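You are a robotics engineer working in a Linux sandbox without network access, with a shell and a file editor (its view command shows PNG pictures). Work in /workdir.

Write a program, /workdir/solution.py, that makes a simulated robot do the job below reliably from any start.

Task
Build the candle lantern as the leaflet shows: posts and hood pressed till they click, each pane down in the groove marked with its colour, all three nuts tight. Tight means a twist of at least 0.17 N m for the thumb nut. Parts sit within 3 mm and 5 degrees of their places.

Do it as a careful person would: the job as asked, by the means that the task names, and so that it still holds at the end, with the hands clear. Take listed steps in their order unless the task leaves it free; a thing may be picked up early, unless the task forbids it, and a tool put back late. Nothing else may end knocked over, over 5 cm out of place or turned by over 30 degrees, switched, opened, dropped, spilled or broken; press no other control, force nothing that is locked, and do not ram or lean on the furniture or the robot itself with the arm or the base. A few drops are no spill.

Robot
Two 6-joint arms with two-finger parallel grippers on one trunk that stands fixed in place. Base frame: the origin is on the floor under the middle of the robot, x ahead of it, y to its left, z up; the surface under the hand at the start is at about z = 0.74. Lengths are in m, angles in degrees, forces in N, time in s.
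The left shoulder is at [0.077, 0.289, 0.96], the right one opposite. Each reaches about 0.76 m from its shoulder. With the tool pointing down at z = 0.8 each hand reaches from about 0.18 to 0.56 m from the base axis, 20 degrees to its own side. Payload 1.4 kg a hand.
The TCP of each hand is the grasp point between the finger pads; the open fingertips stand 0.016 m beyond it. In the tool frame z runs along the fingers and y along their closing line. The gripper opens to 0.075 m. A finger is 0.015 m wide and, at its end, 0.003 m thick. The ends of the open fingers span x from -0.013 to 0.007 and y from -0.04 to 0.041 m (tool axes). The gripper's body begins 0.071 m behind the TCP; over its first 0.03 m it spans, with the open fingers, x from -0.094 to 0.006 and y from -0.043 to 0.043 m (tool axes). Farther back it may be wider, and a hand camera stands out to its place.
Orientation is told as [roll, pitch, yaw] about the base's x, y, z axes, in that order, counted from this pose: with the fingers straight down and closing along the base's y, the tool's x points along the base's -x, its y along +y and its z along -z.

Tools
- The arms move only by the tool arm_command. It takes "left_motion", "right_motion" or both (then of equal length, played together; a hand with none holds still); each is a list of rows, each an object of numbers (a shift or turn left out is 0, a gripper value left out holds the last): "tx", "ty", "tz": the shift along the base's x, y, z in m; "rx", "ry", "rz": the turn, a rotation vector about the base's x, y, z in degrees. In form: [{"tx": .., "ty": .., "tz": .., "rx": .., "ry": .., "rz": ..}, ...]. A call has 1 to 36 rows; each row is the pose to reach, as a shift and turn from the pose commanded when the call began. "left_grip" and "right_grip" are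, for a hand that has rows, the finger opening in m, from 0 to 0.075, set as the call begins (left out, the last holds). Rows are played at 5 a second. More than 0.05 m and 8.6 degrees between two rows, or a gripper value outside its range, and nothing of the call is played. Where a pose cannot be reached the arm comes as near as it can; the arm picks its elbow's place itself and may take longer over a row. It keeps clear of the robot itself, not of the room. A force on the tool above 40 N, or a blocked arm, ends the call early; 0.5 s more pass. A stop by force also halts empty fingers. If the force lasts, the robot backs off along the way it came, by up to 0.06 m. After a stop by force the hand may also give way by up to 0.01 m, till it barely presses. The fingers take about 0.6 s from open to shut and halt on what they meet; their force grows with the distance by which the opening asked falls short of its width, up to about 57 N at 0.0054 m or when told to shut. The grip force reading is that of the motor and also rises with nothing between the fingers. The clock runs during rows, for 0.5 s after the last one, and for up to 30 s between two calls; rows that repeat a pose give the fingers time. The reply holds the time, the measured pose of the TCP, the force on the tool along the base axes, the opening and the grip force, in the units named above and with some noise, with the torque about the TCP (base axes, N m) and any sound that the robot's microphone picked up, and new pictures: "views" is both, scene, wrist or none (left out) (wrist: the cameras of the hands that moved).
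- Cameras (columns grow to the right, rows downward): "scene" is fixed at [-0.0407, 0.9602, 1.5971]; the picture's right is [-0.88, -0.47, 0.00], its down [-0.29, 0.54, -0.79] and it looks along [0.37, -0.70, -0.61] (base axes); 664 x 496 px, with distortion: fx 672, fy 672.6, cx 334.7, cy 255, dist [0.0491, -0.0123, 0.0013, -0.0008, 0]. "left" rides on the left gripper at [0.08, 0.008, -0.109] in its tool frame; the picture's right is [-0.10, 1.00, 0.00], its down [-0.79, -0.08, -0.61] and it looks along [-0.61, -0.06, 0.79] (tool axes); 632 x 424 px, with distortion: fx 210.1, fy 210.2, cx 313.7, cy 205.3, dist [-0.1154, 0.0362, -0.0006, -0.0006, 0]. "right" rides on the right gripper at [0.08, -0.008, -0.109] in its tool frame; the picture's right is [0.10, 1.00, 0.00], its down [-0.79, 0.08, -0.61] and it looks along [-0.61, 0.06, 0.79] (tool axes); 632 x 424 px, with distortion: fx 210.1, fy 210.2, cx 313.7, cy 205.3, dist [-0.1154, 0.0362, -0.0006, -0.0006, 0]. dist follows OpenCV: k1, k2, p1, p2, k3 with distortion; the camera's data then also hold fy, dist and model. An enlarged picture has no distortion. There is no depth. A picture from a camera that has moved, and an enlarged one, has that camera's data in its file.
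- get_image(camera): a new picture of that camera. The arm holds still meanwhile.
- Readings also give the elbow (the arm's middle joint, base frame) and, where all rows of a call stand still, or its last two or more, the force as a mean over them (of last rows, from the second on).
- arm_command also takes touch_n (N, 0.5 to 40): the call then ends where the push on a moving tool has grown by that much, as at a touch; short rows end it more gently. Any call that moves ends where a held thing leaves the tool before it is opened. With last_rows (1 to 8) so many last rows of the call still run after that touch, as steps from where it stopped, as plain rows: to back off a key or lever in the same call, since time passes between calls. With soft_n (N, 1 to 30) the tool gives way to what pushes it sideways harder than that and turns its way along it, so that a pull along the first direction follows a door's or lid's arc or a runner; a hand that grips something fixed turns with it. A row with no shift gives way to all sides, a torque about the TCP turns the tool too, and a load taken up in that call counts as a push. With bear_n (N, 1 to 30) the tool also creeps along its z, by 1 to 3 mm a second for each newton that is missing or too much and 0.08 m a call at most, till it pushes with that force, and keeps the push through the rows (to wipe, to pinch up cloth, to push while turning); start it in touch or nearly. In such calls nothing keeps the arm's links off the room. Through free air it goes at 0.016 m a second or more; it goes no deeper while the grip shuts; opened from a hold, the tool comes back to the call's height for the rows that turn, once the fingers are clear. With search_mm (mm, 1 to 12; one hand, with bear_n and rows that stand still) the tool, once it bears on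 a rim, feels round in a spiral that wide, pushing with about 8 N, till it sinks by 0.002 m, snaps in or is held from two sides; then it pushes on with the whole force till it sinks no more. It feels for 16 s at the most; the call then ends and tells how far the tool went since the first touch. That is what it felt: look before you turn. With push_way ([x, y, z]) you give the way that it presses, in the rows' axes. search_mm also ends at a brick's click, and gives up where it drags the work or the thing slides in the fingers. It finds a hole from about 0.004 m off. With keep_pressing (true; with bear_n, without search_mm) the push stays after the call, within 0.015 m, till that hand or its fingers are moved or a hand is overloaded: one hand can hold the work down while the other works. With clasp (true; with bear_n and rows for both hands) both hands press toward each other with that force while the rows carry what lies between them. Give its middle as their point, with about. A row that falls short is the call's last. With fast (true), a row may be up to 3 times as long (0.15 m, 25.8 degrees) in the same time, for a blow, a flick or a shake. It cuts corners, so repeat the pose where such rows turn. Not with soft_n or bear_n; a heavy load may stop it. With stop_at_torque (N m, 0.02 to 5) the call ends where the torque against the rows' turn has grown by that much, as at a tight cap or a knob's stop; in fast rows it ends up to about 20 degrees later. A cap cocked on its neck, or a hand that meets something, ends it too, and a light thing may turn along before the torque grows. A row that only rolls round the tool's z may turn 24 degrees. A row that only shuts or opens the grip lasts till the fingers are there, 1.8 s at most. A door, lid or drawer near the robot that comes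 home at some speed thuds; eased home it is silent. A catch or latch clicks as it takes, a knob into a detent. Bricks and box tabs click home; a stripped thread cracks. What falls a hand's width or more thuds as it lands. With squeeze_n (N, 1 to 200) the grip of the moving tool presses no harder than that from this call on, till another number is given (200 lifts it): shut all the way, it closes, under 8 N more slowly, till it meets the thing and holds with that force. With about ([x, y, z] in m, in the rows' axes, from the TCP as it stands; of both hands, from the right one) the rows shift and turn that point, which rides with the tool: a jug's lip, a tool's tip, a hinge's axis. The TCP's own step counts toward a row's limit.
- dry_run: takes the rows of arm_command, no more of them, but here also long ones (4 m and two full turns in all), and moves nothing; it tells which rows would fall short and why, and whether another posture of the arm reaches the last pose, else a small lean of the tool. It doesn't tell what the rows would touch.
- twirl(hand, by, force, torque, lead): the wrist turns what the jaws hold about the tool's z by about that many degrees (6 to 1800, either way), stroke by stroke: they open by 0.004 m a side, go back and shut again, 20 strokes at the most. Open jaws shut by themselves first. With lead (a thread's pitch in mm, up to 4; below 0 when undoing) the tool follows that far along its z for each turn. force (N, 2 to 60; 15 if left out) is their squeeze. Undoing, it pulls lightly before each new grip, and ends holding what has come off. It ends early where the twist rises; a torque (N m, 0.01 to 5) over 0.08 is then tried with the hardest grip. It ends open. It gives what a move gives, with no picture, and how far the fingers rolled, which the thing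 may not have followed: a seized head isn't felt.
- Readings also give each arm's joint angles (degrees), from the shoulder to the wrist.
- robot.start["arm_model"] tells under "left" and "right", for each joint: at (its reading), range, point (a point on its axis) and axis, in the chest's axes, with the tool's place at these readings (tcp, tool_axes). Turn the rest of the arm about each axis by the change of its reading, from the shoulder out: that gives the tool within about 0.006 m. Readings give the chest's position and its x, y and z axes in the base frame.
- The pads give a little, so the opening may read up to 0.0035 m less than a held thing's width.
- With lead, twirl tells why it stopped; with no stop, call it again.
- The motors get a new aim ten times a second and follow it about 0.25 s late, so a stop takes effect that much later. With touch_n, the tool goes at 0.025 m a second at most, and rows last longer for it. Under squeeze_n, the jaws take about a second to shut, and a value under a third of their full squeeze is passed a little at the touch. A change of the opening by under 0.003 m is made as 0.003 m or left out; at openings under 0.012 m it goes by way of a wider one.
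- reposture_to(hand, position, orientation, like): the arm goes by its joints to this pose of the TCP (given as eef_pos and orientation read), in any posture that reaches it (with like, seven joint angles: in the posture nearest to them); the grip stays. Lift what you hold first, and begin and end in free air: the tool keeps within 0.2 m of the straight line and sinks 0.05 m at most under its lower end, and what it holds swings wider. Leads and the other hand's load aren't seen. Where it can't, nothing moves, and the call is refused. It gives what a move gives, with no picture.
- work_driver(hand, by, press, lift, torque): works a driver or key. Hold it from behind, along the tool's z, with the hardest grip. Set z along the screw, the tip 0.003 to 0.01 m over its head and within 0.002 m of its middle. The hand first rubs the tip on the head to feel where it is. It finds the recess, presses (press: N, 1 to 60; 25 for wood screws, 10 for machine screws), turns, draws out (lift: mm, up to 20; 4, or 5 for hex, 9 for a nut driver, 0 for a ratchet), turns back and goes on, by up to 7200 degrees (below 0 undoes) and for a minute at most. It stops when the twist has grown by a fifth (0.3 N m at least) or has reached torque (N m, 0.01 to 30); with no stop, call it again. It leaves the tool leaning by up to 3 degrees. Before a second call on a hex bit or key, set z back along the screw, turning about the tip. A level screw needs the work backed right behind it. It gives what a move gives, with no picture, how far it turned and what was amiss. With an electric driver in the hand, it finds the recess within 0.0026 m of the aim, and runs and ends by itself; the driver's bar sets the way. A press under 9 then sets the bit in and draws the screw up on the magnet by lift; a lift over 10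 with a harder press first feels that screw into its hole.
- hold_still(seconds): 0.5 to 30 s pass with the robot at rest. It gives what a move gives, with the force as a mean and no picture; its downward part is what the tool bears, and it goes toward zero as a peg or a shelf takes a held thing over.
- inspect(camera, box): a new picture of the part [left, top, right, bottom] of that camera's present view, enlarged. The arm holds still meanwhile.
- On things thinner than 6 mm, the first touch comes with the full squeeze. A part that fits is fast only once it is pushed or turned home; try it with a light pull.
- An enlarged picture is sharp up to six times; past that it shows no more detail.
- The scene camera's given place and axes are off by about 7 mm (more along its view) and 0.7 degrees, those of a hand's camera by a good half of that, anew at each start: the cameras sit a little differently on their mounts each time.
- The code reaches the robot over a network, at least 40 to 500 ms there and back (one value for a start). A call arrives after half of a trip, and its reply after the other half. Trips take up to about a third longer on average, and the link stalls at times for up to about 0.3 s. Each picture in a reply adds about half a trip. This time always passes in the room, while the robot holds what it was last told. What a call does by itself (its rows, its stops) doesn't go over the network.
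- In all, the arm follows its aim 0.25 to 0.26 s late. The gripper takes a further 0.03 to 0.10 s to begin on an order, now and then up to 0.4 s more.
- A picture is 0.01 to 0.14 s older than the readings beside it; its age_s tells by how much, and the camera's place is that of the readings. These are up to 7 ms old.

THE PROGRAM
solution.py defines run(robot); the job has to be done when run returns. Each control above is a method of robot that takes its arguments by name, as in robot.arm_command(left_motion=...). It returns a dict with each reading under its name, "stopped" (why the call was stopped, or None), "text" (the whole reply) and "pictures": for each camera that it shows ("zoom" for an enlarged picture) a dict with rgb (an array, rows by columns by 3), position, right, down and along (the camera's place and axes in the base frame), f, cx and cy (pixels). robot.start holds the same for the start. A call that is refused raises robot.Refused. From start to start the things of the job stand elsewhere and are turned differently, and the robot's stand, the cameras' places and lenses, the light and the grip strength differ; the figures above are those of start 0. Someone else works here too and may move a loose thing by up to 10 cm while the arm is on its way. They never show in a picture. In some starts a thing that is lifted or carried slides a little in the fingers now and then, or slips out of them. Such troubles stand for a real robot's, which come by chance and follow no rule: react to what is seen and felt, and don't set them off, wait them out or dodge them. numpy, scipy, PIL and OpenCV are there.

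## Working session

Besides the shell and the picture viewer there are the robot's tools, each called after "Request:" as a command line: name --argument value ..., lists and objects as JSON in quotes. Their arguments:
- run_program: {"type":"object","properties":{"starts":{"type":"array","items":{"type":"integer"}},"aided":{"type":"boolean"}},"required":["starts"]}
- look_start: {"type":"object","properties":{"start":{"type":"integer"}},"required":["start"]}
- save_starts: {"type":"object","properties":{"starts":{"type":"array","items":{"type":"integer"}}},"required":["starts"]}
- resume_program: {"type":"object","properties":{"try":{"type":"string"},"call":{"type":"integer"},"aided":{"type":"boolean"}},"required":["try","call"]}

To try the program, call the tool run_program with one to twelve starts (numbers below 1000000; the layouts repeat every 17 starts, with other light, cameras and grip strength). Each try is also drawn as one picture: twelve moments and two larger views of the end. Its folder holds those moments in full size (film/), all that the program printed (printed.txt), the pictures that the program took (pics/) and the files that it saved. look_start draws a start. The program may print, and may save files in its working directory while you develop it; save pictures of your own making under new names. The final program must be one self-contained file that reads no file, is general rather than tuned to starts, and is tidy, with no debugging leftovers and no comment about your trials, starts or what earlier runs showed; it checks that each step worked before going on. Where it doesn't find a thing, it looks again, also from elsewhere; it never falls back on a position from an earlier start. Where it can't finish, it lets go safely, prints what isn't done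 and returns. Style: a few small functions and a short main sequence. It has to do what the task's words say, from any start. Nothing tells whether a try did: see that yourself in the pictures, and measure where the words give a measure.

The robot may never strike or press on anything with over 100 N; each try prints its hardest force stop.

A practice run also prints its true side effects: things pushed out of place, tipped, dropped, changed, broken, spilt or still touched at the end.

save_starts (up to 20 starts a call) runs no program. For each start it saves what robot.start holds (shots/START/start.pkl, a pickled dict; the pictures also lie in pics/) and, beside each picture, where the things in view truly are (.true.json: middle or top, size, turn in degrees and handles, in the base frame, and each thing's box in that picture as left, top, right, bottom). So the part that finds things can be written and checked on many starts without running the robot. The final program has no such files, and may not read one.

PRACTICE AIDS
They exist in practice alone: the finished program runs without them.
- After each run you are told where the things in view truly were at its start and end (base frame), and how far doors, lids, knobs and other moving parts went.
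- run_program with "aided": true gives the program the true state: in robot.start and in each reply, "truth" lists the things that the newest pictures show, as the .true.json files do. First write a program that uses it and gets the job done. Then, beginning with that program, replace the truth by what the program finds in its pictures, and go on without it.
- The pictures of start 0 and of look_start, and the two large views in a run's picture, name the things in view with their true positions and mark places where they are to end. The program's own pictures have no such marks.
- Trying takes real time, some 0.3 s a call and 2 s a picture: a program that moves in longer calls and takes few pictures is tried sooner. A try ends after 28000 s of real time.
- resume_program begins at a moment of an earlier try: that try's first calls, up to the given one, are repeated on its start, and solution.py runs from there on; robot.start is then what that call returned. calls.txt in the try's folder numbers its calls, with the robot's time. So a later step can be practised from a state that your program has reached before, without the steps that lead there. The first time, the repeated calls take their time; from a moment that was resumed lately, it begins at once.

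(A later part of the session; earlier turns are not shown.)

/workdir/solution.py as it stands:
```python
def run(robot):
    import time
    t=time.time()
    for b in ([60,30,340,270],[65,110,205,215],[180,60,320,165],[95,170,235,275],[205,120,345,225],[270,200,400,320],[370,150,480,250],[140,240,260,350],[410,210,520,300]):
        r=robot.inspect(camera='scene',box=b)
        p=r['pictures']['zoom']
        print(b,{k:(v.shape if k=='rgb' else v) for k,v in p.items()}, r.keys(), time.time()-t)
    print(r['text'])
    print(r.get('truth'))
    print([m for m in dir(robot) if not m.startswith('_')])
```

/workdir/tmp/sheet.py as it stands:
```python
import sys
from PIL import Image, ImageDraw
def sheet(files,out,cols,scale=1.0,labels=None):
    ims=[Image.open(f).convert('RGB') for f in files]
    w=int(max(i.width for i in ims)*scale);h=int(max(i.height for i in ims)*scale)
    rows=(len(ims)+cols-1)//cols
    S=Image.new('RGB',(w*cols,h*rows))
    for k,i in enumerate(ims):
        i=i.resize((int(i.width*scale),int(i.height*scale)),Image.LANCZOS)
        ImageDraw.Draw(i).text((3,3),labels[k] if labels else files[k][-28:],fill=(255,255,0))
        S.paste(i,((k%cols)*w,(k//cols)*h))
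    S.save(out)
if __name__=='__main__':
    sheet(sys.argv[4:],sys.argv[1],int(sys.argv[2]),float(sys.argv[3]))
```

```bash
cd /workdir; cat > dev/kin.py <<'E'
import numpy as np
from scipy.spatial.transform import Rotation as Rot
np.set_printoptions(precision=4,suppress=True,linewidth=200)
DOWN=np.diag([-1.,1,-1])
SIDE={'left':1,'right':-1}
def rot(v): return Rot.from_rotvec(v).as_matrix()
def rotvec(R): return Rot.from_matrix(R).as_rotvec()
def pose(p=(0,0,0),R=np.eye(3)):
    T=np.eye(4);T[:3,:3]=R;T[:3,3]=p;return T
def inv(T): return pose(-T[:3,:3].T@T[:3,3],T[:3,:3].T)
def rx(a): c,s=np.cos(a),np.sin(a); return np.array([[1,0,0],[0,c,-s],[0,s,c]])
def ry(a): c,s=np.cos(a),np.sin(a); return np.array([[c,0,s],[0,1,0],[-s,0,c]])
def rz(a): c,s=np.cos(a),np.sin(a); return np.array([[c,-s,0],[s,c,0],[0,0,1]])
def joints(hand,q):
    s=SIDE[hand]
    return np.radians([-s*q[0],q[1],q[3]-90,q[4]-90,s*(q[5]-90),s*q[6]])
LO=np.radians([-148,-88,-88,-178,-88,-118]);HI=np.radians([148,118,85,-2,88,118])
def chain(hand,t):
    T=pose((0.06,0.3*SIDE[hand],0.96),rz(t[0]));out=[T]
    for p,R in (((.02,0,0),ry(t[1])),((0,0,.264),ry(t[2])),((.245,0,.06),ry(t[3])),((0,0,-.074),rx(t[4])),((0,0,0),rz(t[5])),((-.044,0,-.1663),DOWN)):
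        T=T@pose(p,R);out.append(T)
    return out
def fk(hand,t): return chain(hand,t)[-1]
def ik(hand,T):
    R=T[:3,:3];W=T[:3,3]-.1663*R[:,2]-.044*R[:,0]-(0.06,0.3*SIDE[hand],0.96)
    t0=np.arctan2(W[1],W[0]);M=rz(-t0)@R@DOWN
    p=np.arctan2(M[0,2],M[2,2]);t4=-np.arcsin(M[1,2]);t5=np.arctan2(M[1,0],M[1,1])
    r=np.hypot(W[0],W[1])-.02+.074*np.sin(p);z=W[2]+.074*np.cos(p)
    a,b=.264,np.hypot(.245,.06);d=np.hypot(r,z)
    bend=np.arccos(np.clip((d*d-a*a-b*b)/(2*a*b),-1,1))
    t1=np.arctan2(r,z)-np.arctan2(b*np.sin(bend),a+b*np.cos(bend));t2=bend-np.arctan2(.245,.06)
    return np.array([t0,t1,t2,p-t1-t2,t4,t5]),a+b-d
def read(r,h): return pose(r[h+'_eef_pos'],Rot.from_euler('xyz',r[h+'_orientation'],degrees=True).as_matrix()@DOWN)
def euler(T): return Rot.from_matrix(T[:3,:3]@DOWN).as_euler('xyz',degrees=True)
def tool(p,yaw=0,tilt=0): return pose(p,rz(np.radians(yaw))@ry(-np.radians(tilt))@DOWN)
def row(A,B):
    d=B[:3,3]-A[:3,3];v=np.degrees(rotvec(B[:3,:3]@A[:3,:3].T))
    return dict(zip(('tx','ty','tz','rx','ry','rz'),map(float,[*d,*v])))
def between(A,B,s): return pose(A[:3,3]+(B[:3,3]-A[:3,3])*s,rot(s*rotvec(B[:3,:3]@A[:3,:3].T))@A[:3,:3])
def line(A,B,step=.03,turn=6):
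    n=int(np.ceil(max(np.linalg.norm(B[:3,3]-A[:3,3])/step,np.degrees(np.linalg.norm(rotvec(B[:3,:3]@A[:3,:3].T)))/turn,1e-9)))
    return [between(A,B,(k+1)/n) for k in range(n)]
E
python3 - <<'E'
import sys,pickle; sys.path.insert(0,'/workdir/dev')
from kin import *
for s in (0,2,5):
    d=pickle.load(open(f'/workdir/shots/{s}/start.pkl','rb'))
    for h in SIDE:
        t=joints(h,d['arm_model'][h]['at']);T=fk(h,t)
        print(T[:3,3]-d[h+'_eef_pos'],euler(T),d[h+'_orientation'],np.degrees(ik(h,T)[0]-t),np.degrees(t))
E
cat > exp1.py <<'E'
def run(robot):
    import os,time
    print(os.getcwd(),os.path.exists('/workdir/dev'),os.cpu_count())
    h='left'
    T=tool((.42,.2,1.0),-20,20)
    t0=time.time()
    r=robot.reposture_to(hand=h,position=list(T[:3,3]),orientation=list(euler(T)))
    print(r['text'],r.keys())
    def show(tag,r):
        M=read(r,h)
        print(tag,'t',r['time_s'],'err mm',np.round((M[:3,3]-T[:3,3])*1000,1),'dq',np.round(np.degrees(joints(h,r[h+'_joint angles'])-ik(h,T)[0]),2),'F',r[h+'_wrist_force'],r[h+'_ft_torque'],r['stopped'],round(time.time()-t0,1))
    show('rep',r)
    r=robot.hold_still(seconds=1);show('hold',r);print(r['text'])
    for ax in range(3):
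        for d in [2]*5+[-2]*10+[2]*5:
            B=T.copy();B[ax,3]+=d/1000
            r=robot.arm_command(left_motion=[row(T,B)]);T=B
            show(f'ax{ax} {np.round(T[ax,3]*1000)}',r)
    print(r['text'])
    print(robot.dry_run(left_motion=[dict(tx=.5)]))
E
cat dev/kin.py exp1.py > solution.py
```

```text
[ 0.0001  0.     -0.    ] [-0.5625 -0.1747 -0.1806] [-0.6, -0.2, -0.2] [ 0.  0.  0. -0.  0.  0.] [-32.75  18.39  -2.81 -16.03  -0.38  32.57]
[0.     0.0001 0.0001] [ 0.6187 -0.1768  0.1109] [0.6, -0.2, 0.1] [ 0. -0.  0. -0.  0. -0.] [ 29.79  13.47  -4.72  -9.21   0.45 -29.68]
[ 0.0001 -0.0001 -0.0002] [ 0.6455 -0.0987  0.2913] [0.6, -0.1, 0.3] [ 0. -0. -0.  0. -0. -0.] [ 31.63   5.65  12.62 -18.69   0.5  -31.34]
[-0.0001  0.0001  0.    ] [-0.7932 -0.3396 -0.0106] [-0.8, -0.3, 0.0] [ 0. -0. -0.  0. -0. -0.] [-34.62   4.99   8.07 -13.79  -0.46  34.61]
[-0.     -0.0002 -0.0001] [0.6414 0.2668 0.152 ] [0.6, 0.3, 0.1] [ 0. -0.  0. -0. -0.  0.] [ 29.35   5.7   12.91 -18.69   0.69 -29.2 ]
[ 0.0001 -0.     -0.    ] [-0.6698  0.1412 -0.3024] [-0.7, 0.1, -0.3] [ 0. -0. -0.  0.  0.  0.] [-37.27   5.6   13.09 -18.98  -0.62  36.97]
```

Request:
run_program --starts '[2]'

```text
start 2: the program ran to its end; ended at 51 s after 63 calls; force stops 0; side effects: none; picture: runs/003_start2/film.png
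truly, at the start (base frame, m): lantern base middle [0.573, 0.074, 0.815], turned -1.0 degrees; column sleeve middle [0.468, -0.209, 0.804], turned -105.0 degrees; column sleeve middle [0.459, -0.244, 0.804], turned -105.0 degrees; column sleeve middle [0.449, -0.278, 0.804], turned -105.0 degrees; candle cup middle [0.723, -0.319, 0.749], turned -41.0 degrees; lantern candle middle [0.393, 0.285, 0.775], turned -86.0 degrees; slotted frame middle [0.692, 0.284, 0.746], turned -103.0 degrees; orange pane middle [0.477, 0.396, 0.808], turned 4.0 degrees; teal pane middle [0.479, 0.36, 0.808], turned 4.0 degrees; orange pane middle [0.486, 0.252, 0.808], turned 4.0 degrees; teal pane middle [0.481, 0.324, 0.808], turned 4.0 degrees; orange pane middle [0.483, 0.288, 0.808], turned 4.0 degrees; teal pane middle [0.488, 0.216, 0.808], turned 4.0 degrees; copper roof middle [0.652, -0.146, 0.773], turned 6.0 degrees; corner post middle [0.497, -0.105, 0.804], turned -105.0 degrees; thumb nut middle [0.425, 0.087, 0.747], turned -172.0 degrees
truly, at the end (base frame, m): lantern base middle [0.573, 0.074, 0.815], turned -1.0 degrees; column sleeve middle [0.468, -0.209, 0.804], turned -105.0 degrees; column sleeve middle [0.459, -0.244, 0.804], turned -105.0 degrees; column sleeve middle [0.449, -0.278, 0.804], turned -105.0 degrees; candle cup middle [0.723, -0.319, 0.749], turned -41.0 degrees; lantern candle middle [0.393, 0.285, 0.775], turned -86.0 degrees; slotted frame middle [0.692, 0.284, 0.746], turned -103.0 degrees; orange pane middle [0.477, 0.396, 0.808], turned 4.0 degrees; teal pane middle [0.479, 0.36, 0.808], turned 4.0 degrees; orange pane middle [0.486, 0.252, 0.808], turned 4.0 degrees; teal pane middle [0.481, 0.324, 0.808], turned 4.0 degrees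; orange pane middle [0.483, 0.288, 0.808], turned 4.0 degrees; teal pane middle [0.488, 0.216, 0.808], turned 4.0 degrees; copper roof middle [0.652, -0.146, 0.773], turned 6.0 degrees; corner post middle [0.497, -0.105, 0.804], turned -105.0 degrees; thumb nut middle [0.425, 0.087, 0.747], turned -172.0 degrees
, 0.04, 0.03] None 47.3
ax2 998.0 t 43.7 err mm [-0.5 -1.1  2. ] dq [-0.17 -0.   -0.51  0.55  0.1   0.19] F [2.3, -0.1, 2.3] [-0.01, 0.07, 0.04] None 48.1
ax2 996.0 t 44.5 err mm [-0.8 -0.8  1.3] dq [-0.17  0.03 -0.31  0.52  0.1   0.19] F [1.2, -1.7, 1.4] [0.02, 0.04, 0.06] None 49.0
ax2 994.0 t 45.3 err mm [-0.5 -0.8  1.7] dq [-0.17  0.07 -0.51  0.58  0.1   0.19] F [2.5, 0.0, 1.5] [0.02, 0.04, 0.03] None 50.5
ax2 992.0 t 46.1 err mm [-0.8 -1.   1.5] dq [-0.17  0.1  -0.51  0.55  0.1   0.19] F [2.2, -1.0, 0.9] [0.01, 0.03, 0.03] None 51.2
ax2 990.0 t 46.9 err mm [-0.6 -0.9  0.3] dq [-0.17  0.13 -0.3   0.41  0.1   0.19] F [2.5, -0.4, 2.5] [0.02, 0.08, 0.05] None 52.0
ax2 992.0 t 47.7 err mm [-0.7 -0.8 -1.6] dq [-0.17  0.1   0.19 -0.05  0.1   0.19] F [0.1, -1.0, 0.5] [0.02, 0.0, 0.05] None 52.7
ax2 994.0 t 48.5 err mm [-0.6 -0.8 -3.5] dq [-0.17  0.07  0.59 -0.42  0.1   0.19] F [-1.0, -0.6, -0.8] [0.01, -0.04, 0.02] None 53.6
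ax2 996.0 t 49.3 err mm [-0.9 -0.7 -3.7] dq [-0.17  0.03  0.79 -0.58  0.1   0.19] F [-1.5, 0.7, -2.8] [0.01, -0.08, 0.04] None 54.3
ax2 998.0 t 50.1 err mm [ 0.  -0.8 -2.8] dq [-0.17 -0.    0.59 -0.55  0.1   0.09] F [0.5, -0.5, -0.3] [-0.01, -0.03, 0.05] None 55.2
ax2 1000.0 t 50.9 err mm [-0.7 -0.7 -3.1] dq [-0.17 -0.05  0.8  -0.61  0.1   0.09] F [-0.6, -0.3, -1.4] [-0.04, -0.07, 0.04] None 56.7
time_s: 50.9
left_eef_pos: [0.4193, 0.1993, 0.9969]
left_orientation: [0.0, -19.9, -20.0]
left_wrist_force: [-0.6, -0.3, -1.4]
left_ft_torque: [-0.04, -0.07, 0.04]
left_grip_width: 0.075
left_grasp_force: 0.0
left_joint angles: [15.5, 13.5, 0.0, 85.5, 61.2, 88.5, -4.3]
left_elbow: [0.1391, 0.2781, 1.2171]
right_eef_pos: [0.2609, -0.4706, 0.9856]
right_orientation: [-0.8, -0.4, 0.0]
right_wrist_force: [0.7, -0.6, -0.3]
right_ft_torque: [-0.03, -0.03, -0.03]
right_grip_width: 0.075
right_grasp_force: 0.0
right_joint angles: [-34.6, 5.0, 0.0, 98.1, 76.2, 90.5, -34.6]
right_elbow: [0.0951, -0.3238, 1.2232]
left joints allow a turn about the tool's z of: [120.0, -120.0]
chest position: [-0.0, -0.0001, 0.96]
chest axes: [[1.0, 0.0, 0.0], [0.0, 1.0, 0.0], [0.0, 0.0, 1.0]]
{'stopped': None, 'text': 'left hand would fall short: row 1 (row 1: joint 4 at its end (1 is at the shoulder); short by 0.378 m and 0.0 degrees; no clear posture reaches the last pose from here)', 'left hand would fall short': 'row 1 (row 1: joint 4 at its end (1 is at the shoulder); short by 0.378 m and 0.0 degrees; no clear posture reaches the last pose from here)', 'pictures': {}}
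```

```bash
cd /workdir; head -105 runs/003_start2/printed.txt | cut -c1-900 | grep -v '^right_\|^chest'
```

```text
/workdir/runs/003_start2 True 2
time_s: 1.3
left_eef_pos: [0.4171, 0.2041, 0.9993]
left_orientation: [0.1, -19.6, -20.0]
left_wrist_force: [-4.2, 0.9, -2.6]
left_ft_torque: [0.03, -0.02, -0.04]
left_grip_width: 0.075
left_grasp_force: 0.1
left_joint angles: [14.9, 13.1, 0.0, 85.3, 62.1, 88.4, -4.8]
left_elbow: [0.1369, 0.2789, 1.217]
rep t 1.3 err mm [-2.9  4.1 -0.7] dq [ 0.43 -0.45  0.6   0.29 -0.   -0.41] F [-4.2, 0.9, -2.6] [0.03, -0.02, -0.04] None 1.6
hold t 2.9 err mm [-3.5  1.3 -0.5] dq [ 0.03 -0.45  0.7   0.19 -0.1  -0.41] F [-2.7, 0.8, -1.5] [0.0, 0.04, -0.01] None 2.9
time_s: 2.9
left_eef_pos: [0.4165, 0.2013, 0.9995]
left_orientation: [0.0, -19.6, -20.3]
left_wrist_force: [-2.7, 0.8, -1.5]
left_mean force: [-2.22, 0.66, -1.61]
left_ft_torque: [0.0, 0.04, -0.01]
left_grip_width: 0.075
left_grasp_force: 0.2
left_joint angles: [15.3, 13.1, 0.0, 85.4, 62.0, 88.3, -4.8]
left_elbow: [0.1369, 0.2789, 1.217]
ax0 422.0 t 3.7 err mm [-4.3  1.5  0. ] dq [ 0.05 -0.79  0.85  0.17 -0.08 -0.33] F [-3.1, 1.1, -2.1] [0.03, 0.01, -0.03] None 3.7
ax0 424.0 t 4.5 err mm [-4.2  0.8 -0.6] dq [-0.04 -0.73  0.91  0.06 -0.05 -0.25] F [-3.7, 0.4, -2.6] [0.01, 0.0, -0.02] None 4.4
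ax0 426.0 t 5.4 err mm [-3.6  0.3 -0.7] dq [-0.12 -0.58  0.87  0.04 -0.02 -0.08] F [-4.3, 1.0, -1.8] [0.0, 0.03, 0.01] None 5.1
ax0 428.0 t 6.2 err mm [-3.7  0.  -0.9] dq [-0.1  -0.63  0.94 -0.09  0.01  0.  ] F [-4.3, 0.7, -2.8] [0.06, -0.04, 0.01] None 6.7
ax0 430.0 t 7.0 err mm [-2.7 -0.7  0.1] dq [-0.28 -0.58  0.72 -0.12  0.04  0.08] F [-5.2, 1.3, -3.1] [-0.03, -0.01, 0.02] None 7.5
ax0 428.0 t 7.8 err mm [-0.9 -0.8  0.1] dq [-0.2  -0.13  0.14 -0.09  0.01  0.  ] F [-0.2, 0.9, -1.1] [-0.01, -0.03, 0.01] None 8.3
ax0 426.0 t 8.6 err mm [ 1.  -0.7  0. ] dq [-0.12  0.22 -0.33  0.04 -0.02 -0.08] F [1.0, -0.8, 1.3] [0.01, 0.03, 0.0] None 9.1
ax0 424.0 t 9.4 err mm [ 1.3 -0.6 -1.7] dq [-0.04  0.57 -0.39  0.06 -0.05 -0.15] F [4.4, -0.8, 2.1] [0.04, 0.0, -0.01] None 9.8
ax0 422.0 t 10.2 err mm [ 1.4 -0.2 -2.4] dq [ 0.05  0.71 -0.45  0.17 -0.08 -0.33] F [3.0, -0.5, 1.6] [0.01, 0.05, -0.04] None 10.6
ax0 420.0 t 11.0 err mm [ 1.   0.1 -2.6] dq [ 0.13  0.65 -0.4   0.19 -0.1  -0.41] F [3.6, -0.7, 1.2] [0.03, 0.03, -0.03] None 11.4
ax0 418.0 t 11.8 err mm [ 0.7  1.2 -2.8] dq [ 0.22  0.59 -0.25  0.2  -0.13 -0.49] F [5.1, -1.2, 2.4] [0.03, 0.03, 0.02] None 12.9
ax0 416.0 t 12.6 err mm [ 0.4  1.4 -3. ] dq [ 0.2   0.53 -0.09  0.2  -0.16 -0.47] F [4.6, -0.7, 2.1] [0.02, 0.07, 0.0] None 13.8
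ax0 414.0 t 13.4 err mm [ 1.4  1.1 -2.4] dq [ 0.29  0.77 -0.43  0.3  -0.19 -0.45] F [4.0, -0.8, 1.6] [-0.02, 0.04, -0.02] None 14.5
ax0 412.0 t 14.2 err mm [ 1.   1.1 -2.1] dq [ 0.28  0.71 -0.36  0.3  -0.22 -0.54] F [3.4, -0.9, 1.2] [-0.01, 0.02, -0.04] None 15.2
ax0 410.0 t 15.0 err mm [ 0.5  0.9 -2.1] dq [ 0.16  0.64 -0.39  0.3  -0.25 -0.42] F [6.4, -1.4, 3.1] [-0.02, 0.0, -0.06] None 15.8
ax0 412.0 t 15.8 err mm [-1.4  0.9 -2.1] dq [ 0.08  0.21  0.14  0.3  -0.22 -0.34] F [1.2, -0.4, 0.0] [-0.03, 0.05, -0.04] None 16.5
ax0 414.0 t 16.6 err mm [-3.3  0.8 -1.9] dq [-0.01 -0.13  0.57  0.2  -0.19 -0.25] F [-0.5, 0.8, -1.0] [0.0, 0.03, -0.01] None 17.2
ax0 416.0 t 17.4 err mm [-4.2  0.9 -1.1] dq [ 0.   -0.57  0.81  0.2  -0.16 -0.17] F [-3.7, 1.2, -2.1] [-0.01, 0.01, -0.04] None 18.6
ax0 418.0 t 18.2 err mm [-4.1  0.6 -0.1] dq [ 0.02 -0.71  0.85  0.1  -0.13 -0.09] F [-3.5, 1.0, -2.1] [0.02, 0.03, -0.02] None 19.5
ax0 420.0 t 19.0 err mm [-3.6 -0.3 -0.1] dq [-0.17 -0.55  0.7   0.09 -0.1  -0.01] F [-3.5, 1.0, -2.6] [-0.04, -0.01, -0.03] None 20.4
ax1 202.0 t 19.8 err mm [-3.3 -1.3 -0.5] dq [-0.28 -0.43  0.65  0.01  0.    0.18] F [-1.4, 0.4, -0.2] [-0.05, 0.0, 0.01] None 21.0
ax1 204.0 t 20.6 err mm [-2.9 -1.5 -0.4] dq [-0.29 -0.32  0.51  0.03  0.11  0.27] F [-0.6, -0.5, 0.6] [-0.01, 0.05, 0.06] None 21.8
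ax1 206.0 t 21.4 err mm [-2.3 -1.9 -0.8] dq [-0.4  -0.2   0.37  0.04  0.21  0.36] F [-0.3, -0.8, -0.1] [0.01, 0.0, 0.04] None 22.6
ax1 208.0 t 22.2 err mm [-1.6 -1.  -0.5] dq [-0.31 -0.09  0.24  0.06  0.22  0.26] F [-0.4, -1.1, 0.1] [0.0, 0.03, 0.06] None 23.4
ax1 210.0 t 22.9 err mm [-1.  -1.  -0.5] dq [-0.32  0.01  0.11  0.07  0.32  0.25] F [0.3, -0.4, 0.8] [0.02, 0.02, 0.03] None 25.0
ax1 208.0 t 23.8 err mm [-1.   0.7 -0.5] dq [-0.01 -0.09  0.24  0.06  0.22  0.06] F [-0.4, -0.4, -0.1] [0.03, 0.03, 0.04] None 25.8
ax1 206.0 t 24.5 err mm [-1.5  1.4 -0.6] dq [ 0.1  -0.2   0.37  0.04  0.11 -0.24] F [1.5, 0.1, 0.6] [-0.02, 0.02, 0.0] None 26.7
ax1 204.0 t 25.3 err mm [-1.6  2.6 -0.5] dq [ 0.21 -0.32  0.51  0.03  0.01 -0.43] F [-0.9, 1.0, -1.1] [0.03, -0.04, -0.02] None 27.5
ax1 202.0 t 26.1 err mm [-2.   2.9 -0.3] dq [ 0.32 -0.43  0.55  0.11 -0.1  -0.52] F [-2.1, 0.9, -1.0] [0.0, 0.0, -0.04] None 28.2
ax1 200.0 t 26.9 err mm [-2.7  2.7 -0.2] dq [ 0.33 -0.55  0.7   0.09 -0.2  -0.61] F [-3.3, 1.3, -1.0] [-0.01, 0.02, -0.02] None 29.0
ax1 198.0 t 27.7 err mm [-3.3  2.3 -0.2] dq [ 0.24 -0.67  0.85  0.07 -0.31 -0.6 ] F [-3.1, 2.5, -1.3] [0.0, 0.01, -0.03] None 29.7
ax1 196.0 t 28.5 err mm [-2.3  1.8  0.3] dq [ 0.25 -0.49  0.6   0.04 -0.31 -0.59] F [-4.2, 1.4, -2.6] [0.01, -0.05, -0.03] None 31.3
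ax1 194.0 t 29.3 err mm [-2.3  1.7  0.3] dq [ 0.25 -0.51  0.56  0.02 -0.42 -0.48] F [0.4, 1.0, -1.3] [-0.01, 0.03, -0.07] None 32.0
ax1 192.0 t 30.1 err mm [-2.6  1.9  0.3] dq [ 0.26 -0.64  0.71 -0.01 -0.42 -0.46] F [-4.8, 2.4, -2.5] [-0.05, -0.01, -0.09] None 32.8
ax1 190.0 t 30.9 err mm [-2.8  1.5  0.2] dq [ 0.26 -0.67  0.78 -0.03 -0.43 -0.45] F [-3.7, 1.6, -1.7] [-0.02, 0.01, -0.03] None 33.6
ax1 192.0 t 31.8 err mm [-2.5  0.6  0.3] dq [ 0.16 -0.54  0.61 -0.01 -0.32 -0.26] F [0.3, 0.3, 0.9] [-0.03, 0.06, 0.02] None 34.4
ax1 194.0 t 32.6 err mm [-2.4 -1.3  0.2] dq [-0.15 -0.41  0.46  0.02 -0.22  0.02] F [-1.4, -0.1, -1.7] [-0.09, 0.03, -0.02] None 35.1
ax1 196.0 t 33.4 err mm [-2.2 -2.2  0.2] dq [-0.35 -0.29  0.3   0.04 -0.11  0.21] F [-1.4, -0.8, -0.9] [-0.01, 0.03, 0.01] None 35.9
ax1 198.0 t 34.2 err mm [-1.5 -2.3  0.1] dq [-0.36 -0.17  0.15  0.07 -0.01  0.3 ] F [-0.3, -0.5, -1.1] [-0.04, 0.05, 0.03] None 37.4
ax1 200.0 t 35.0 err mm [-0.7 -1.7  0. ] dq [-0.27 -0.05 -0.    0.09  0.1   0.29] F [1.4, -0.5, 0.5] [0.01, -0.02, 0.01] None 38.3
ax2 1002.0 t 35.8 err mm [-0.9 -1.1 -1.8] dq [-0.27  0.01  0.41 -0.28  0.1   0.19] F [-3.0, 0.1, -2.7] [-0.01, -0.04, 0.01] None 39.1
ax2 1004.0 t 36.6 err mm [-1.2 -1.  -3.4] dq [-0.17 -0.04  0.83 -0.55  0.1   0.19] F [-2.2, 0.6, -2.4] [0.01, -0.03, 0.0] None 39.8
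ax2 1006.0 t 37.4 err mm [-1.3 -1.1 -3.3] dq [-0.17 -0.1   0.86 -0.52  0.1   0.19] F [-2.2, 0.2, -2.5] [0.0, -0.04, 0.09] None 40.7
ax2 1008.0 t 38.2 err mm [-0.7 -1.1 -2.5] dq [-0.17 -0.15  0.79 -0.59  0.1   0.19] F [-1.5, 0.1, -1.4] [-0.06, -0.03, 0.03] None 41.6
ax2 1010.0 t 39.0 err mm [-1.4 -0.9 -2.6] dq [-0.17 -0.22  0.92 -0.57  0.1   0.19] F [-2.0, -0.1, -2.3] [-0.02, -0.03, 0.02] None 42.3
ax2 1008.0 t 39.8 err mm [-1.4 -1.  -0.6] dq [-0.17 -0.15  0.39 -0.09  0.1   0.19] F [-1.0, -0.8, -0.7] [0.03, 0.01, 0.03] None 43.9
ax2 1006.0 t 40.6 err mm [-1.2 -0.6  1.3] dq [-0.17 -0.1  -0.14  0.38  0.1   0.09] F [0.0, 0.1, 0.5] [0.03, -0.01, 0.03] None 44.8
ax2 1004.0 t 41.4 err mm [-0.3 -0.9  2.8] dq [-0.17 -0.04 -0.47  0.45  0.1   0.19] F [1.2, -1.2, 2.3] [-0.01, 0.06, 0.04] None 45.7
ax2 1002.0 t 42.1 err mm [-0.2 -0.9  2.1] dq [-0.17  0.01 -0.49  0.42  0.1   0.09] F [1.9, -1.0, 1.5] [0.01, 0.06, 0.03] None 46.5
ax2 1000.0 t 42.9 err mm [-0.7 -0.9  2.1] dq [-0.17 -0.05 -0.5   0.49  0.1   0.19] F [1.7, -1.1, 1.2] [0.07, 0.04, 0.03] None 47.3
ax2 998.0 t 43.7 err mm [-0.5 -1.1  2. ] dq [-0.17 -0.   -0.51  0.55  0.1   0.19] F [2.3, -0.1, 2.3] [-0.01, 0.07, 0.04] None 48.1
ax2 996.0 t 44.5 err mm [-0.8 -0.8  1.3] dq [-0.17  0.03 -0.31  0.52  0.1   0.19] F [1.2, -1.7, 1.4] [0.02, 0.04, 0.06] None 49.0
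ax2 994.0 t 45.3 err mm [-0.5 -0.8  1.7] dq [-0.17  0.07 -0.51  0.58  0.1   0.19] F [2.5, 0.0, 1.5] [0.02, 0.04, 0.03] None 50.5
ax2 992.0 t 46.1 err mm [-0.8 -1.   1.5] dq [-0.17  0.1  -0.51  0.55  0.1   0.19] F [2.2, -1.0, 0.9] [0.01, 0.03, 0.03] None 51.2
ax2 990.0 t 46.9 err mm [-0.6 -0.9  0.3] dq [-0.17  0.13 -0.3   0.41  0.1   0.19] F [2.5, -0.4, 2.5] [0.02, 0.08, 0.05] None 52.0
ax2 992.0 t 47.7 err mm [-0.7 -0.8 -1.6] dq [-0.17  0.1   0.19 -0.05  0.1   0.19] F [0.1, -1.0, 0.5] [0.02, 0.0, 0.05] None 52.7
ax2 994.0 t 48.5 err mm [-0.6 -0.8 -3.5] dq [-0.17  0.07  0.59 -0.42  0.1   0.19] F [-1.0, -0.6, -0.8] [0.01, -0.04, 0.02] None 53.6
ax2 996.0 t 49.3 err mm [-0.9 -0.7 -3.7] dq [-0.17  0.03  0.79 -0.58  0.1   0.19] F [-1.5, 0.7, -2.8] [0.01, -0.08, 0.04] None 54.3
ax2 998.0 t 50.1 err mm [ 0.  -0.8 -2.8] dq [-0.17 -0.    0.59 -0.55  0.1   0.09] F [0.5, -0.5, -0.3] [-0.01, -0.03, 0.05] None 55.2
ax2 1000.0 t 50.9 err mm [-0.7 -0.7 -3.1] dq [-0.17 -0.05  0.8  -0.61  0.1   0.09] F [-0.6, -0.3, -1.4] [-0.04, -0.07, 0.04] None 56.7
time_s: 50.9
left_eef_pos: [0.4193, 0.1993, 0.9969]
```

```bash
cd /workdir; cat > dev/exph.py <<'E'
import pickle,time,cv2
def cam_mount(h):
    s=SIDE[h]
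    along=np.array([-.6108,-.0615*s,.7894]);along/=np.linalg.norm(along)
    right=np.array([-.1*s,.995,0]);right-=along*(along@right);right/=np.linalg.norm(right)
    return pose((.08,.008*s,-.109),np.c_[right,np.cross(along,right),along])
def campose(p): return pose(p['position'],np.c_[p['right'],p['down'],p['along']])
def proj(C,p,X):
    x=(np.atleast_2d(X)-C[:3,3])@C[:3,:3];u=x[:,:2]/x[:,2:]
    if 'dist' in p:
        r2=(u**2).sum(1,keepdims=True);k=p['dist'];u=u*(1+k[0]*r2+k[1]*r2*r2)
    return u*p['f']+(p['cx'],p['cy'])
class Rig:
    def __init__(s,robot):
        s.robot=robot;s.cmd={};s.log=[];s.r=robot.start
        s.mount={h:inv(read(robot.start,h))@campose(robot.start['pictures'][h]) for h in SIDE}
        s.lens=robot.start['pictures']
        s.truth={t['name']:t for t in robot.start.get('truth',[])}
    def rep(s,h,T):
        s.r=s.robot.reposture_to(hand=h,position=[float(v) for v in T[:3,3]],orientation=[float(v) for v in euler(T)]);s.cmd[h]=T;return s.r
    def path(s,h,P,**k):
        for i in range(0,len(P),36):
            Q=P[i:i+36]
            s.r=s.robot.arm_command(**{h+'_motion':[row(s.cmd[h],B) for B in Q]},**k);s.cmd[h]=Q[-1]
        return s.r
    def go(s,h,T,step=.03,turn=6,**k): return s.path(h,line(s.cmd[h],T,step,turn),**k)
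    def zoom(s,cam,X,rad,tag='',**extra):
        p=s.lens[cam]
        C=campose(p) if cam=='scene' else read(s.r,cam)@s.mount[cam]
        P=np.array(X)+rad*np.r_[C[:3,:2].T,-C[:3,:2].T]
        u=proj(C,p,P);H,W=p['rgb'].shape[:2]
        box=[int(np.clip(v,0,m)) for v,m in zip([*u.min(0),*u.max(0)],(W,H,W,H))]
        r=s.robot.inspect(camera=cam,box=box)
        s.log.append(dict(tag=tag,cam=cam,r={k:v for k,v in s.r.items() if k!='pictures'},pic=r['pictures']['zoom'],cmd=dict(s.cmd),box=box,**extra))
    def save(s): pickle.dump(dict(log=s.log,start=s.robot.start),open('log.pkl','wb'))
def view(X,dist,yaw,tilt,lean=11,roll=0):
    T=tool((0,0,0),yaw,tilt);T[:3,:3]=T[:3,:3]@rz(np.radians(roll));R=T[:3,:3];a=np.radians(lean)
    T[:3,3]=np.array(X)-dist*(R@(-np.sin(a),0,np.cos(a)))-R@(.08,0,-.109);return T
E
cat > exp2.py <<'E'
def run(robot):
    g=Rig(robot);t0=time.time();print('begin',t0)
    B=np.array(g.truth['lantern base']['centre']);B[2]=.78
    for h in SIDE: g.rep(h,tool((.27,.46*SIDE[h],1.0)))
    for n in ('lantern base','slotted frame','copper roof'):
        g.zoom('scene',g.truth[n]['centre'],.11,'scene '+n)
    rng=np.random.default_rng(1)
    for h in SIDE:
        n=0
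        while n<14:
            az=np.degrees(np.arctan2(B[1]-.3*SIDE[h],B[0]-.06))
            T=view(B,rng.uniform(.3,.42),az+rng.uniform(-70,70),rng.uniform(5,50),rng.uniform(-10,12),rng.uniform(-25,25))
            t,m=ik(h,T)
            if m<.004 or T[2,3]<.95 or (T@g.mount[h])[2,3]<.95 or (t<LO+.05).any() or (t>HI-.05).any(): continue
            n+=1
            try: g.rep(h,T)
            except robot.Refused as e: print(e);continue
            g.r=robot.hold_still(seconds=.5)
            g.zoom(h,B,.125,'base')
        # backlash
        t=ik(h,T)[0]
        for sg in (1,-1,1,-1):
            g.path(h,line(T,fk(h,t+sg*.04*np.array([1,-1,1,1,1,1])))+[T,T])
            g.zoom(h,B,.125,'back%d'%sg)
        g.rep(h,tool((.27,.46*SIDE[h],1.0)))
    g.save();print('end',time.time(),time.time()-t0)
E
cat dev/kin.py dev/exph.py exp2.py > solution.py
```

```text
(no output)
```

Request:
run_program --starts '[2,4,10,3]' --aided true

```text
start 2: the program ran to its end; ended at 87 s after 107 calls; force stops 0; side effects: none; picture: runs/004_start2/film.png
truly, at the start (base frame, m): lantern base middle [0.573, 0.074, 0.815], turned -1.0 degrees; column sleeve middle [0.468, -0.209, 0.804], turned -105.0 degrees; column sleeve middle [0.459, -0.244, 0.804], turned -105.0 degrees; column sleeve middle [0.449, -0.278, 0.804], turned -105.0 degrees; candle cup middle [0.723, -0.319, 0.749], turned -41.0 degrees; lantern candle middle [0.393, 0.285, 0.775], turned -86.0 degrees; slotted frame middle [0.692, 0.284, 0.746], turned -103.0 degrees; orange pane middle [0.477, 0.396, 0.808], turned 4.0 degrees; teal pane middle [0.479, 0.36, 0.808], turned 4.0 degrees; orange pane middle [0.486, 0.252, 0.808], turned 4.0 degrees; teal pane middle [0.481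, 0.324, 0.808], turned 4.0 degrees; orange pane middle [0.483, 0.288, 0.808], turned 4.0 degrees; teal pane middle [0.488, 0.216, 0.808], turned 4.0 degrees; copper roof middle [0.652, -0.146, 0.773], turned 6.0 degrees; corner post middle [0.497, -0.105, 0.804], turned -105.0 degrees; thumb nut middle [0.425, 0.087, 0.747], turned -172.0 degrees
truly, at the end (base frame, m): lantern base middle [0.573, 0.074, 0.815], turned -1.0 degrees; column sleeve middle [0.468, -0.209, 0.804], turned -105.0 degrees; column sleeve middle [0.459, -0.244, 0.804], turned -105.0 degrees; column sleeve middle [0.449, -0.278, 0.804], turned -105.0 degrees; candle cup middle [0.723, -0.319, 0.749], turned -41.0 degrees; lantern candle middle [0.393, 0.285, 0.775], turned -86.0 degrees; slotted frame middle [0.692, 0.284, 0.746], turned -103.0 degrees; orange pane middle [0.477, 0.396, 0.808], turned 4.0 degrees; teal pane middle [0.479, 0.36, 0.808], turned 4.0 degrees; orange pane middle [0.486, 0.252, 0.808], turned 4.0 degrees; teal pane middle [0.481, 0.324, 0.808], turned 4.0 degrees; orange pane middle [0.483, 0.288, 0.808], turned 4.0 degrees; teal pane middle [0.488, 0.216, 0.808], turned 4.0 degrees; copper roof middle [0.652, -0.146, 0.773], turned 6.0 degrees; corner post middle [0.497, -0.105, 0.804], turned -105.0 degrees; thumb nut middle [0.425, 0.087, 0.747], turned -172.0 degrees
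begin 1798314822.4499266
end 1798314958.568385 136.11845874786377

start 4: the program ran to its end; ended at 105 s after 107 calls; force stops 0; side effects: none; picture: runs/004_start4/film.png
truly, at the start (base frame, m): lantern base middle [0.537, 0.027, 0.815], turned 2.0 degrees; column sleeve middle [0.473, -0.206, 0.804], turned -92.0 degrees; column sleeve middle [0.471, -0.242, 0.804], turned -92.0 degrees; column sleeve middle [0.47, -0.278, 0.804], turned -92.0 degrees; candle cup middle [0.672, -0.369, 0.749], turned 82.0 degrees; lantern candle middle [0.775, 0.399, 0.775], turned 145.0 degrees; slotted frame middle [0.613, 0.287, 0.746], turned -59.0 degrees; orange pane middle [0.44, 0.37, 0.808], turned -7.0 degrees; teal pane middle [0.436, 0.334, 0.808], turned -7.0 degrees; orange pane middle [0.423, 0.227, 0.808], turned -7.0 degrees; teal pane middle [0.431, 0.298, 0.808], turned -7.0 degrees; orange pane middle [0.427, 0.263, 0.808], turned -7.0 degrees; teal pane middle [0.419, 0.191, 0.808], turned -7.0 degrees; copper roof middle [0.656, -0.195, 0.773], turned -59.0 degrees; corner post middle [0.476, -0.098, 0.804], turned -92.0 degrees; thumb nut middle [0.395, -0.038, 0.747], turned -92.0 degrees
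truly, at the end (base frame, m): lantern base middle [0.537, 0.027, 0.815], turned 2.0 degrees; column sleeve middle [0.473, -0.206, 0.804], turned -92.0 degrees; column sleeve middle [0.471, -0.242, 0.804], turned -92.0 degrees; column sleeve middle [0.47, -0.278, 0.804], turned -92.0 degrees; candle cup middle [0.672, -0.369, 0.749], turned 82.0 degrees; lantern candle middle [0.775, 0.399, 0.775], turned 145.0 degrees; slotted frame middle [0.613, 0.287, 0.746], turned -59.0 degrees; orange pane middle [0.44, 0.37, 0.808], turned -7.0 degrees; teal pane middle [0.436, 0.334, 0.808], turned -7.0 degrees; orange pane middle [0.423, 0.227, 0.808], turned -7.0 degrees; teal pane middle [0.431, 0.298, 0.808], turned -7.0 degrees; orange pane middle [0.427, 0.263, 0.808], turned -7.0 degrees; teal pane middle [0.419, 0.191, 0.808], turned -7.0 degrees; copper roof middle [0.656, -0.195, 0.773], turned -59.0 degrees; corner post middle [0.476, -0.098, 0.804], turned -92.0 degrees; thumb nut middle [0.395, -0.038, 0.747], turned -92.0 degrees
begin 1798314822.4462597
end 1798314975.0234916 152.57723259925842

start 10: the program ran to its end; ended at 128 s after 107 calls; force stops 0; side effects: none; picture: runs/004_start10/film.png
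truly, at the start (base frame, m): lantern base middle [0.667, 0.104, 0.815], turned -167.0 degrees; column sleeve middle [0.473, -0.142, 0.804], turned -94.0 degrees; column sleeve middle [0.471, -0.178, 0.804], turned -94.0 degrees; column sleeve middle [0.468, -0.214, 0.804], turned -94.0 degrees; candle cup middle [0.738, -0.304, 0.749], turned -111.0 degrees; lantern candle middle [0.562, 0.512, 0.775], turned 22.0 degrees; slotted frame middle [0.62, 0.336, 0.746], turned 18.0 degrees; orange pane middle [0.406, 0.405, 0.808], turned 4.0 degrees; teal pane middle [0.408, 0.369, 0.808], turned 4.0 degrees; orange pane middle [0.415, 0.261, 0.808], turned 4.0 degrees; teal pane middle [0.41, 0.333, 0.808], turned 4.0 degrees; orange pane middle [0.413, 0.297, 0.808], turned 4.0 degrees; teal pane middle [0.417, 0.225, 0.808], turned 4.0 degrees; copper roof middle [0.657, -0.133, 0.773], turned -64.0 degrees; corner post middle [0.481, -0.034, 0.804], turned -94.0 degrees; thumb nut middle [0.457, 0.084, 0.747], turned -179.0 degrees
truly, at the end (base frame, m): lantern base middle [0.667, 0.104, 0.815], turned -167.0 degrees; column sleeve middle [0.473, -0.142, 0.804], turned -94.0 degrees; column sleeve middle [0.471, -0.178, 0.804], turned -94.0 degrees; column sleeve middle [0.468, -0.214, 0.804], turned -94.0 degrees; candle cup middle [0.738, -0.304, 0.749], turned -111.0 degrees; lantern candle middle [0.562, 0.512, 0.775], turned 22.0 degrees; slotted frame middle [0.62, 0.336, 0.746], turned 18.0 degrees; orange pane middle [0.406, 0.405, 0.808], turned 4.0 degrees; teal pane middle [0.408, 0.369, 0.808], turned 4.0 degrees; orange pane middle [0.415, 0.261, 0.808], turned 4.0 degrees; teal pane middle [0.41, 0.333, 0.808], turned 4.0 degrees; orange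 pane middle [0.413, 0.297, 0.808], turned 4.0 degrees; teal pane middle [0.417, 0.225, 0.808], turned 4.0 degrees; copper roof middle [0.657, -0.133, 0.773], turned -64.0 degrees; corner post middle [0.481, -0.034, 0.804], turned -94.0 degrees; thumb nut middle [0.457, 0.084, 0.747], turned -179.0 degrees
begin 1798314822.4436831
end 1798314987.5074596 165.0637776851654

start 3: the program ran to its end; ended at 117 s after 107 calls; force stops 0; side effects: none; picture: runs/004_start3/film.png
truly, at the start (base frame, m): lantern base middle [0.575, 0.091, 0.815], turned -177.0 degrees; column sleeve middle [0.469, -0.15, 0.804], turned -98.0 degrees; column sleeve middle [0.464, -0.186, 0.804], turned -98.0 degrees; column sleeve middle [0.459, -0.221, 0.804], turned -98.0 degrees; candle cup middle [0.531, -0.392, 0.749], turned -41.0 degrees; lantern candle middle [0.645, 0.518, 0.775], turned 116.0 degrees; slotted frame middle [0.672, 0.326, 0.746], turned -90.0 degrees; orange pane middle [0.464, 0.428, 0.808], turned 3.0 degrees; teal pane middle [0.466, 0.392, 0.808], turned 3.0 degrees; orange pane middle [0.471, 0.284, 0.808], turned 3.0 degrees; teal pane middle [0.467, 0.356, 0.808], turned 3.0 degrees; orange pane middle [0.469, 0.32, 0.808], turned 3.0 degrees; teal pane middle [0.473, 0.248, 0.808], turned 3.0 degrees; copper roof middle [0.626, -0.154, 0.773], turned -88.0 degrees; corner post middle [0.484, -0.043, 0.804], turned -98.0 degrees; thumb nut middle [0.542, 0.296, 0.747], turned 177.0 degrees
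truly, at the end (base frame, m): lantern base middle [0.575, 0.091, 0.815], turned -177.0 degrees; column sleeve middle [0.469, -0.15, 0.804], turned -98.0 degrees; column sleeve middle [0.464, -0.186, 0.804], turned -98.0 degrees; column sleeve middle [0.459, -0.221, 0.804], turned -98.0 degrees; candle cup middle [0.531, -0.392, 0.749], turned -41.0 degrees; lantern candle middle [0.645, 0.518, 0.775], turned 116.0 degrees; slotted frame middle [0.672, 0.326, 0.746], turned -90.0 degrees; orange pane middle [0.464, 0.428, 0.808], turned 3.0 degrees; teal pane middle [0.466, 0.392, 0.808], turned 3.0 degrees; orange pane middle [0.471, 0.284, 0.808], turned 3.0 degrees; teal pane middle [0.467, 0.356, 0.808], turned 3.0 degrees; orange pane middle [0.469, 0.32, 0.808], turned 3.0 degrees; teal pane middle [0.473, 0.248, 0.808], turned 3.0 degrees; copper roof middle [0.626, -0.154, 0.773], turned -88.0 degrees; corner post middle [0.484, -0.043, 0.804], turned -98.0 degrees; thumb nut middle [0.542, 0.296, 0.747], turned 177.0 degrees
begin 1798314822.447798
end 1798314982.489325 160.04152846336365
```

```bash
cd /workdir; python3 tmp/sheet.py tmp/a.png 3 1 runs/004_start2/pics/00{4,5,6}_zoom.png runs/004_start4/pics/0{07,08,24}_zoom.png runs/004_start10/pics/0{09,10,25}_zoom.png; du -sh runs/004_start2; df -h /workdir | tail -1
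```

```text
53M	runs/004_start2
/dev/vda        252G  1.6G   80G   2% /Traceback (most recent call last):
  File "/workdir/tmp/sheet.py", line 14, in <module>
    sheet(sys.argv[4:],sys.argv[1],int(sys.argv[2]),float(sys.argv[3]))
    ~~~~~^^^^^^^^^^^^^^^^^^^^^^^^^^^^^^^^^^^^^^^^^^^^^^^^^^^^^^^^^^^^^^
  File "/workdir/tmp/sheet.py", line 4, in sheet
    ims=[Image.open(f).convert('RGB') for f in files]
         ~~~~~~~~~~^^^
    fp = builtins.open(filename, "rb")
FileNotFoundError: [Errno 2] No such file or directory: 'runs/004_start2/pics/006_zoom.png'
```

View /workdir/tmp/a.png

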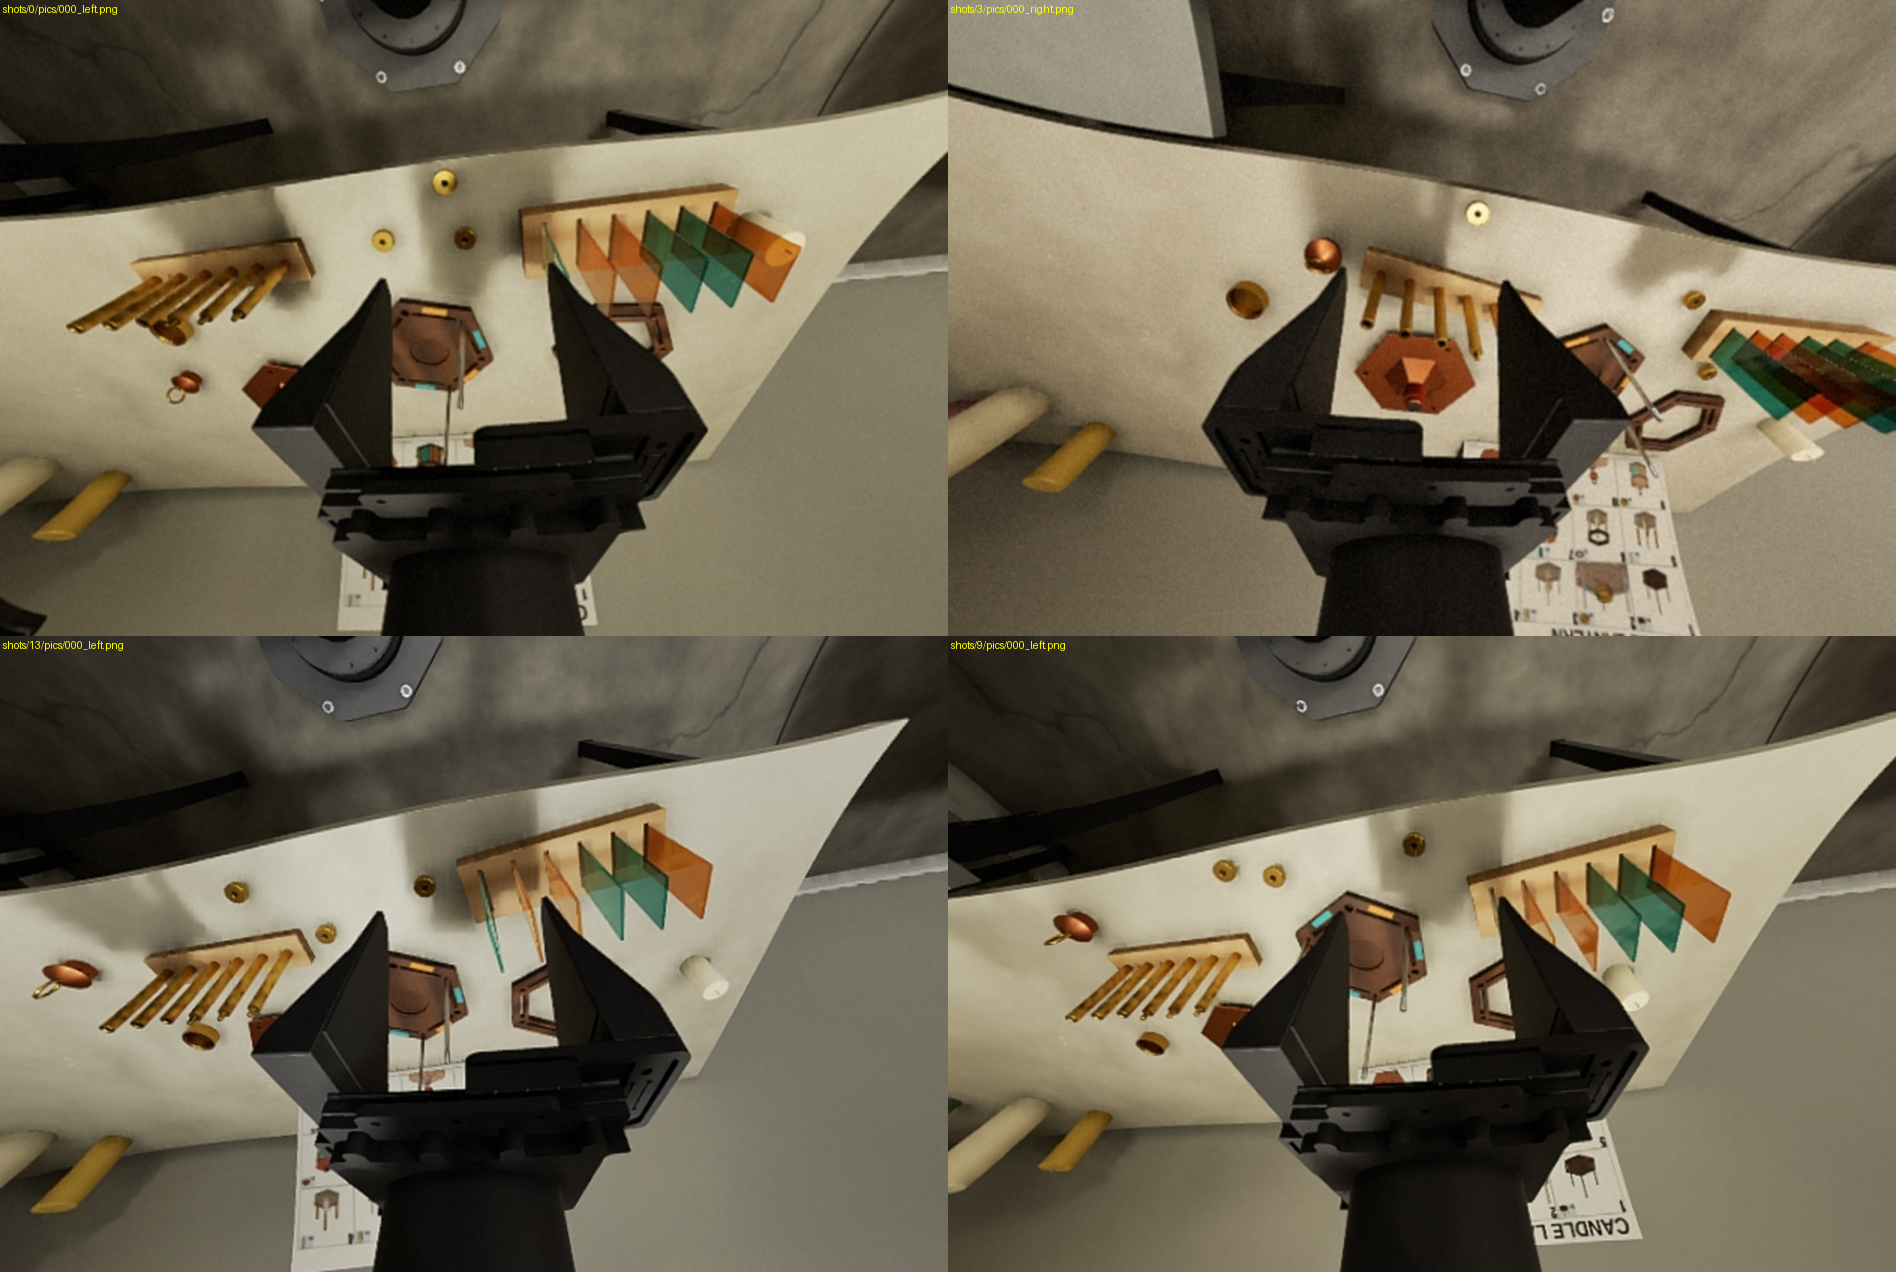

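```bash
cd /workdir; cat > dev/vis.py <<'E'
import pickle,numpy as np,cv2
def load(d): return pickle.load(open(f'/workdir/runs/{d}/log.pkl','rb'))
def sheet(ims,out,cols=3,scale=1.0,labels=None):
    ims=[cv2.resize(i,None,fx=scale,fy=scale,interpolation=cv2.INTER_AREA if scale<1 else cv2.INTER_CUBIC) for i in ims]
    h=max(i.shape[0] for i in ims);w=max(i.shape[1] for i in ims)
    S=np.zeros((h*((len(ims)+cols-1)//cols),w*cols,3),np.uint8)
    for k,i in enumerate(ims):
        i=i.copy()
        if labels: cv2.putText(i,str(labels[k]),(4,14),0,.45,(255,255,0),1)
        S[k//cols*h:k//cols*h+i.shape[0],k%cols*w:k%cols*w+i.shape[1]]=i
    cv2.imwrite('/workdir/tmp/'+out,S[...,::-1])
E
cd dev; python3 -c "
from vis import *
ims=[];L=[]
for d,ks in (('004_start2',(3,4)),('004_start4',(5,22)),('004_start10',(6,23))):
    g=load(d)['log']
    for k in ks: ims.append(g[k]['pic']['rgb']);L.append((d,k,g[k]['pic']['f'],g[k]['box']))
sheet(ims,'a.png',3,1,L)
"
```

```text
(no output)
```

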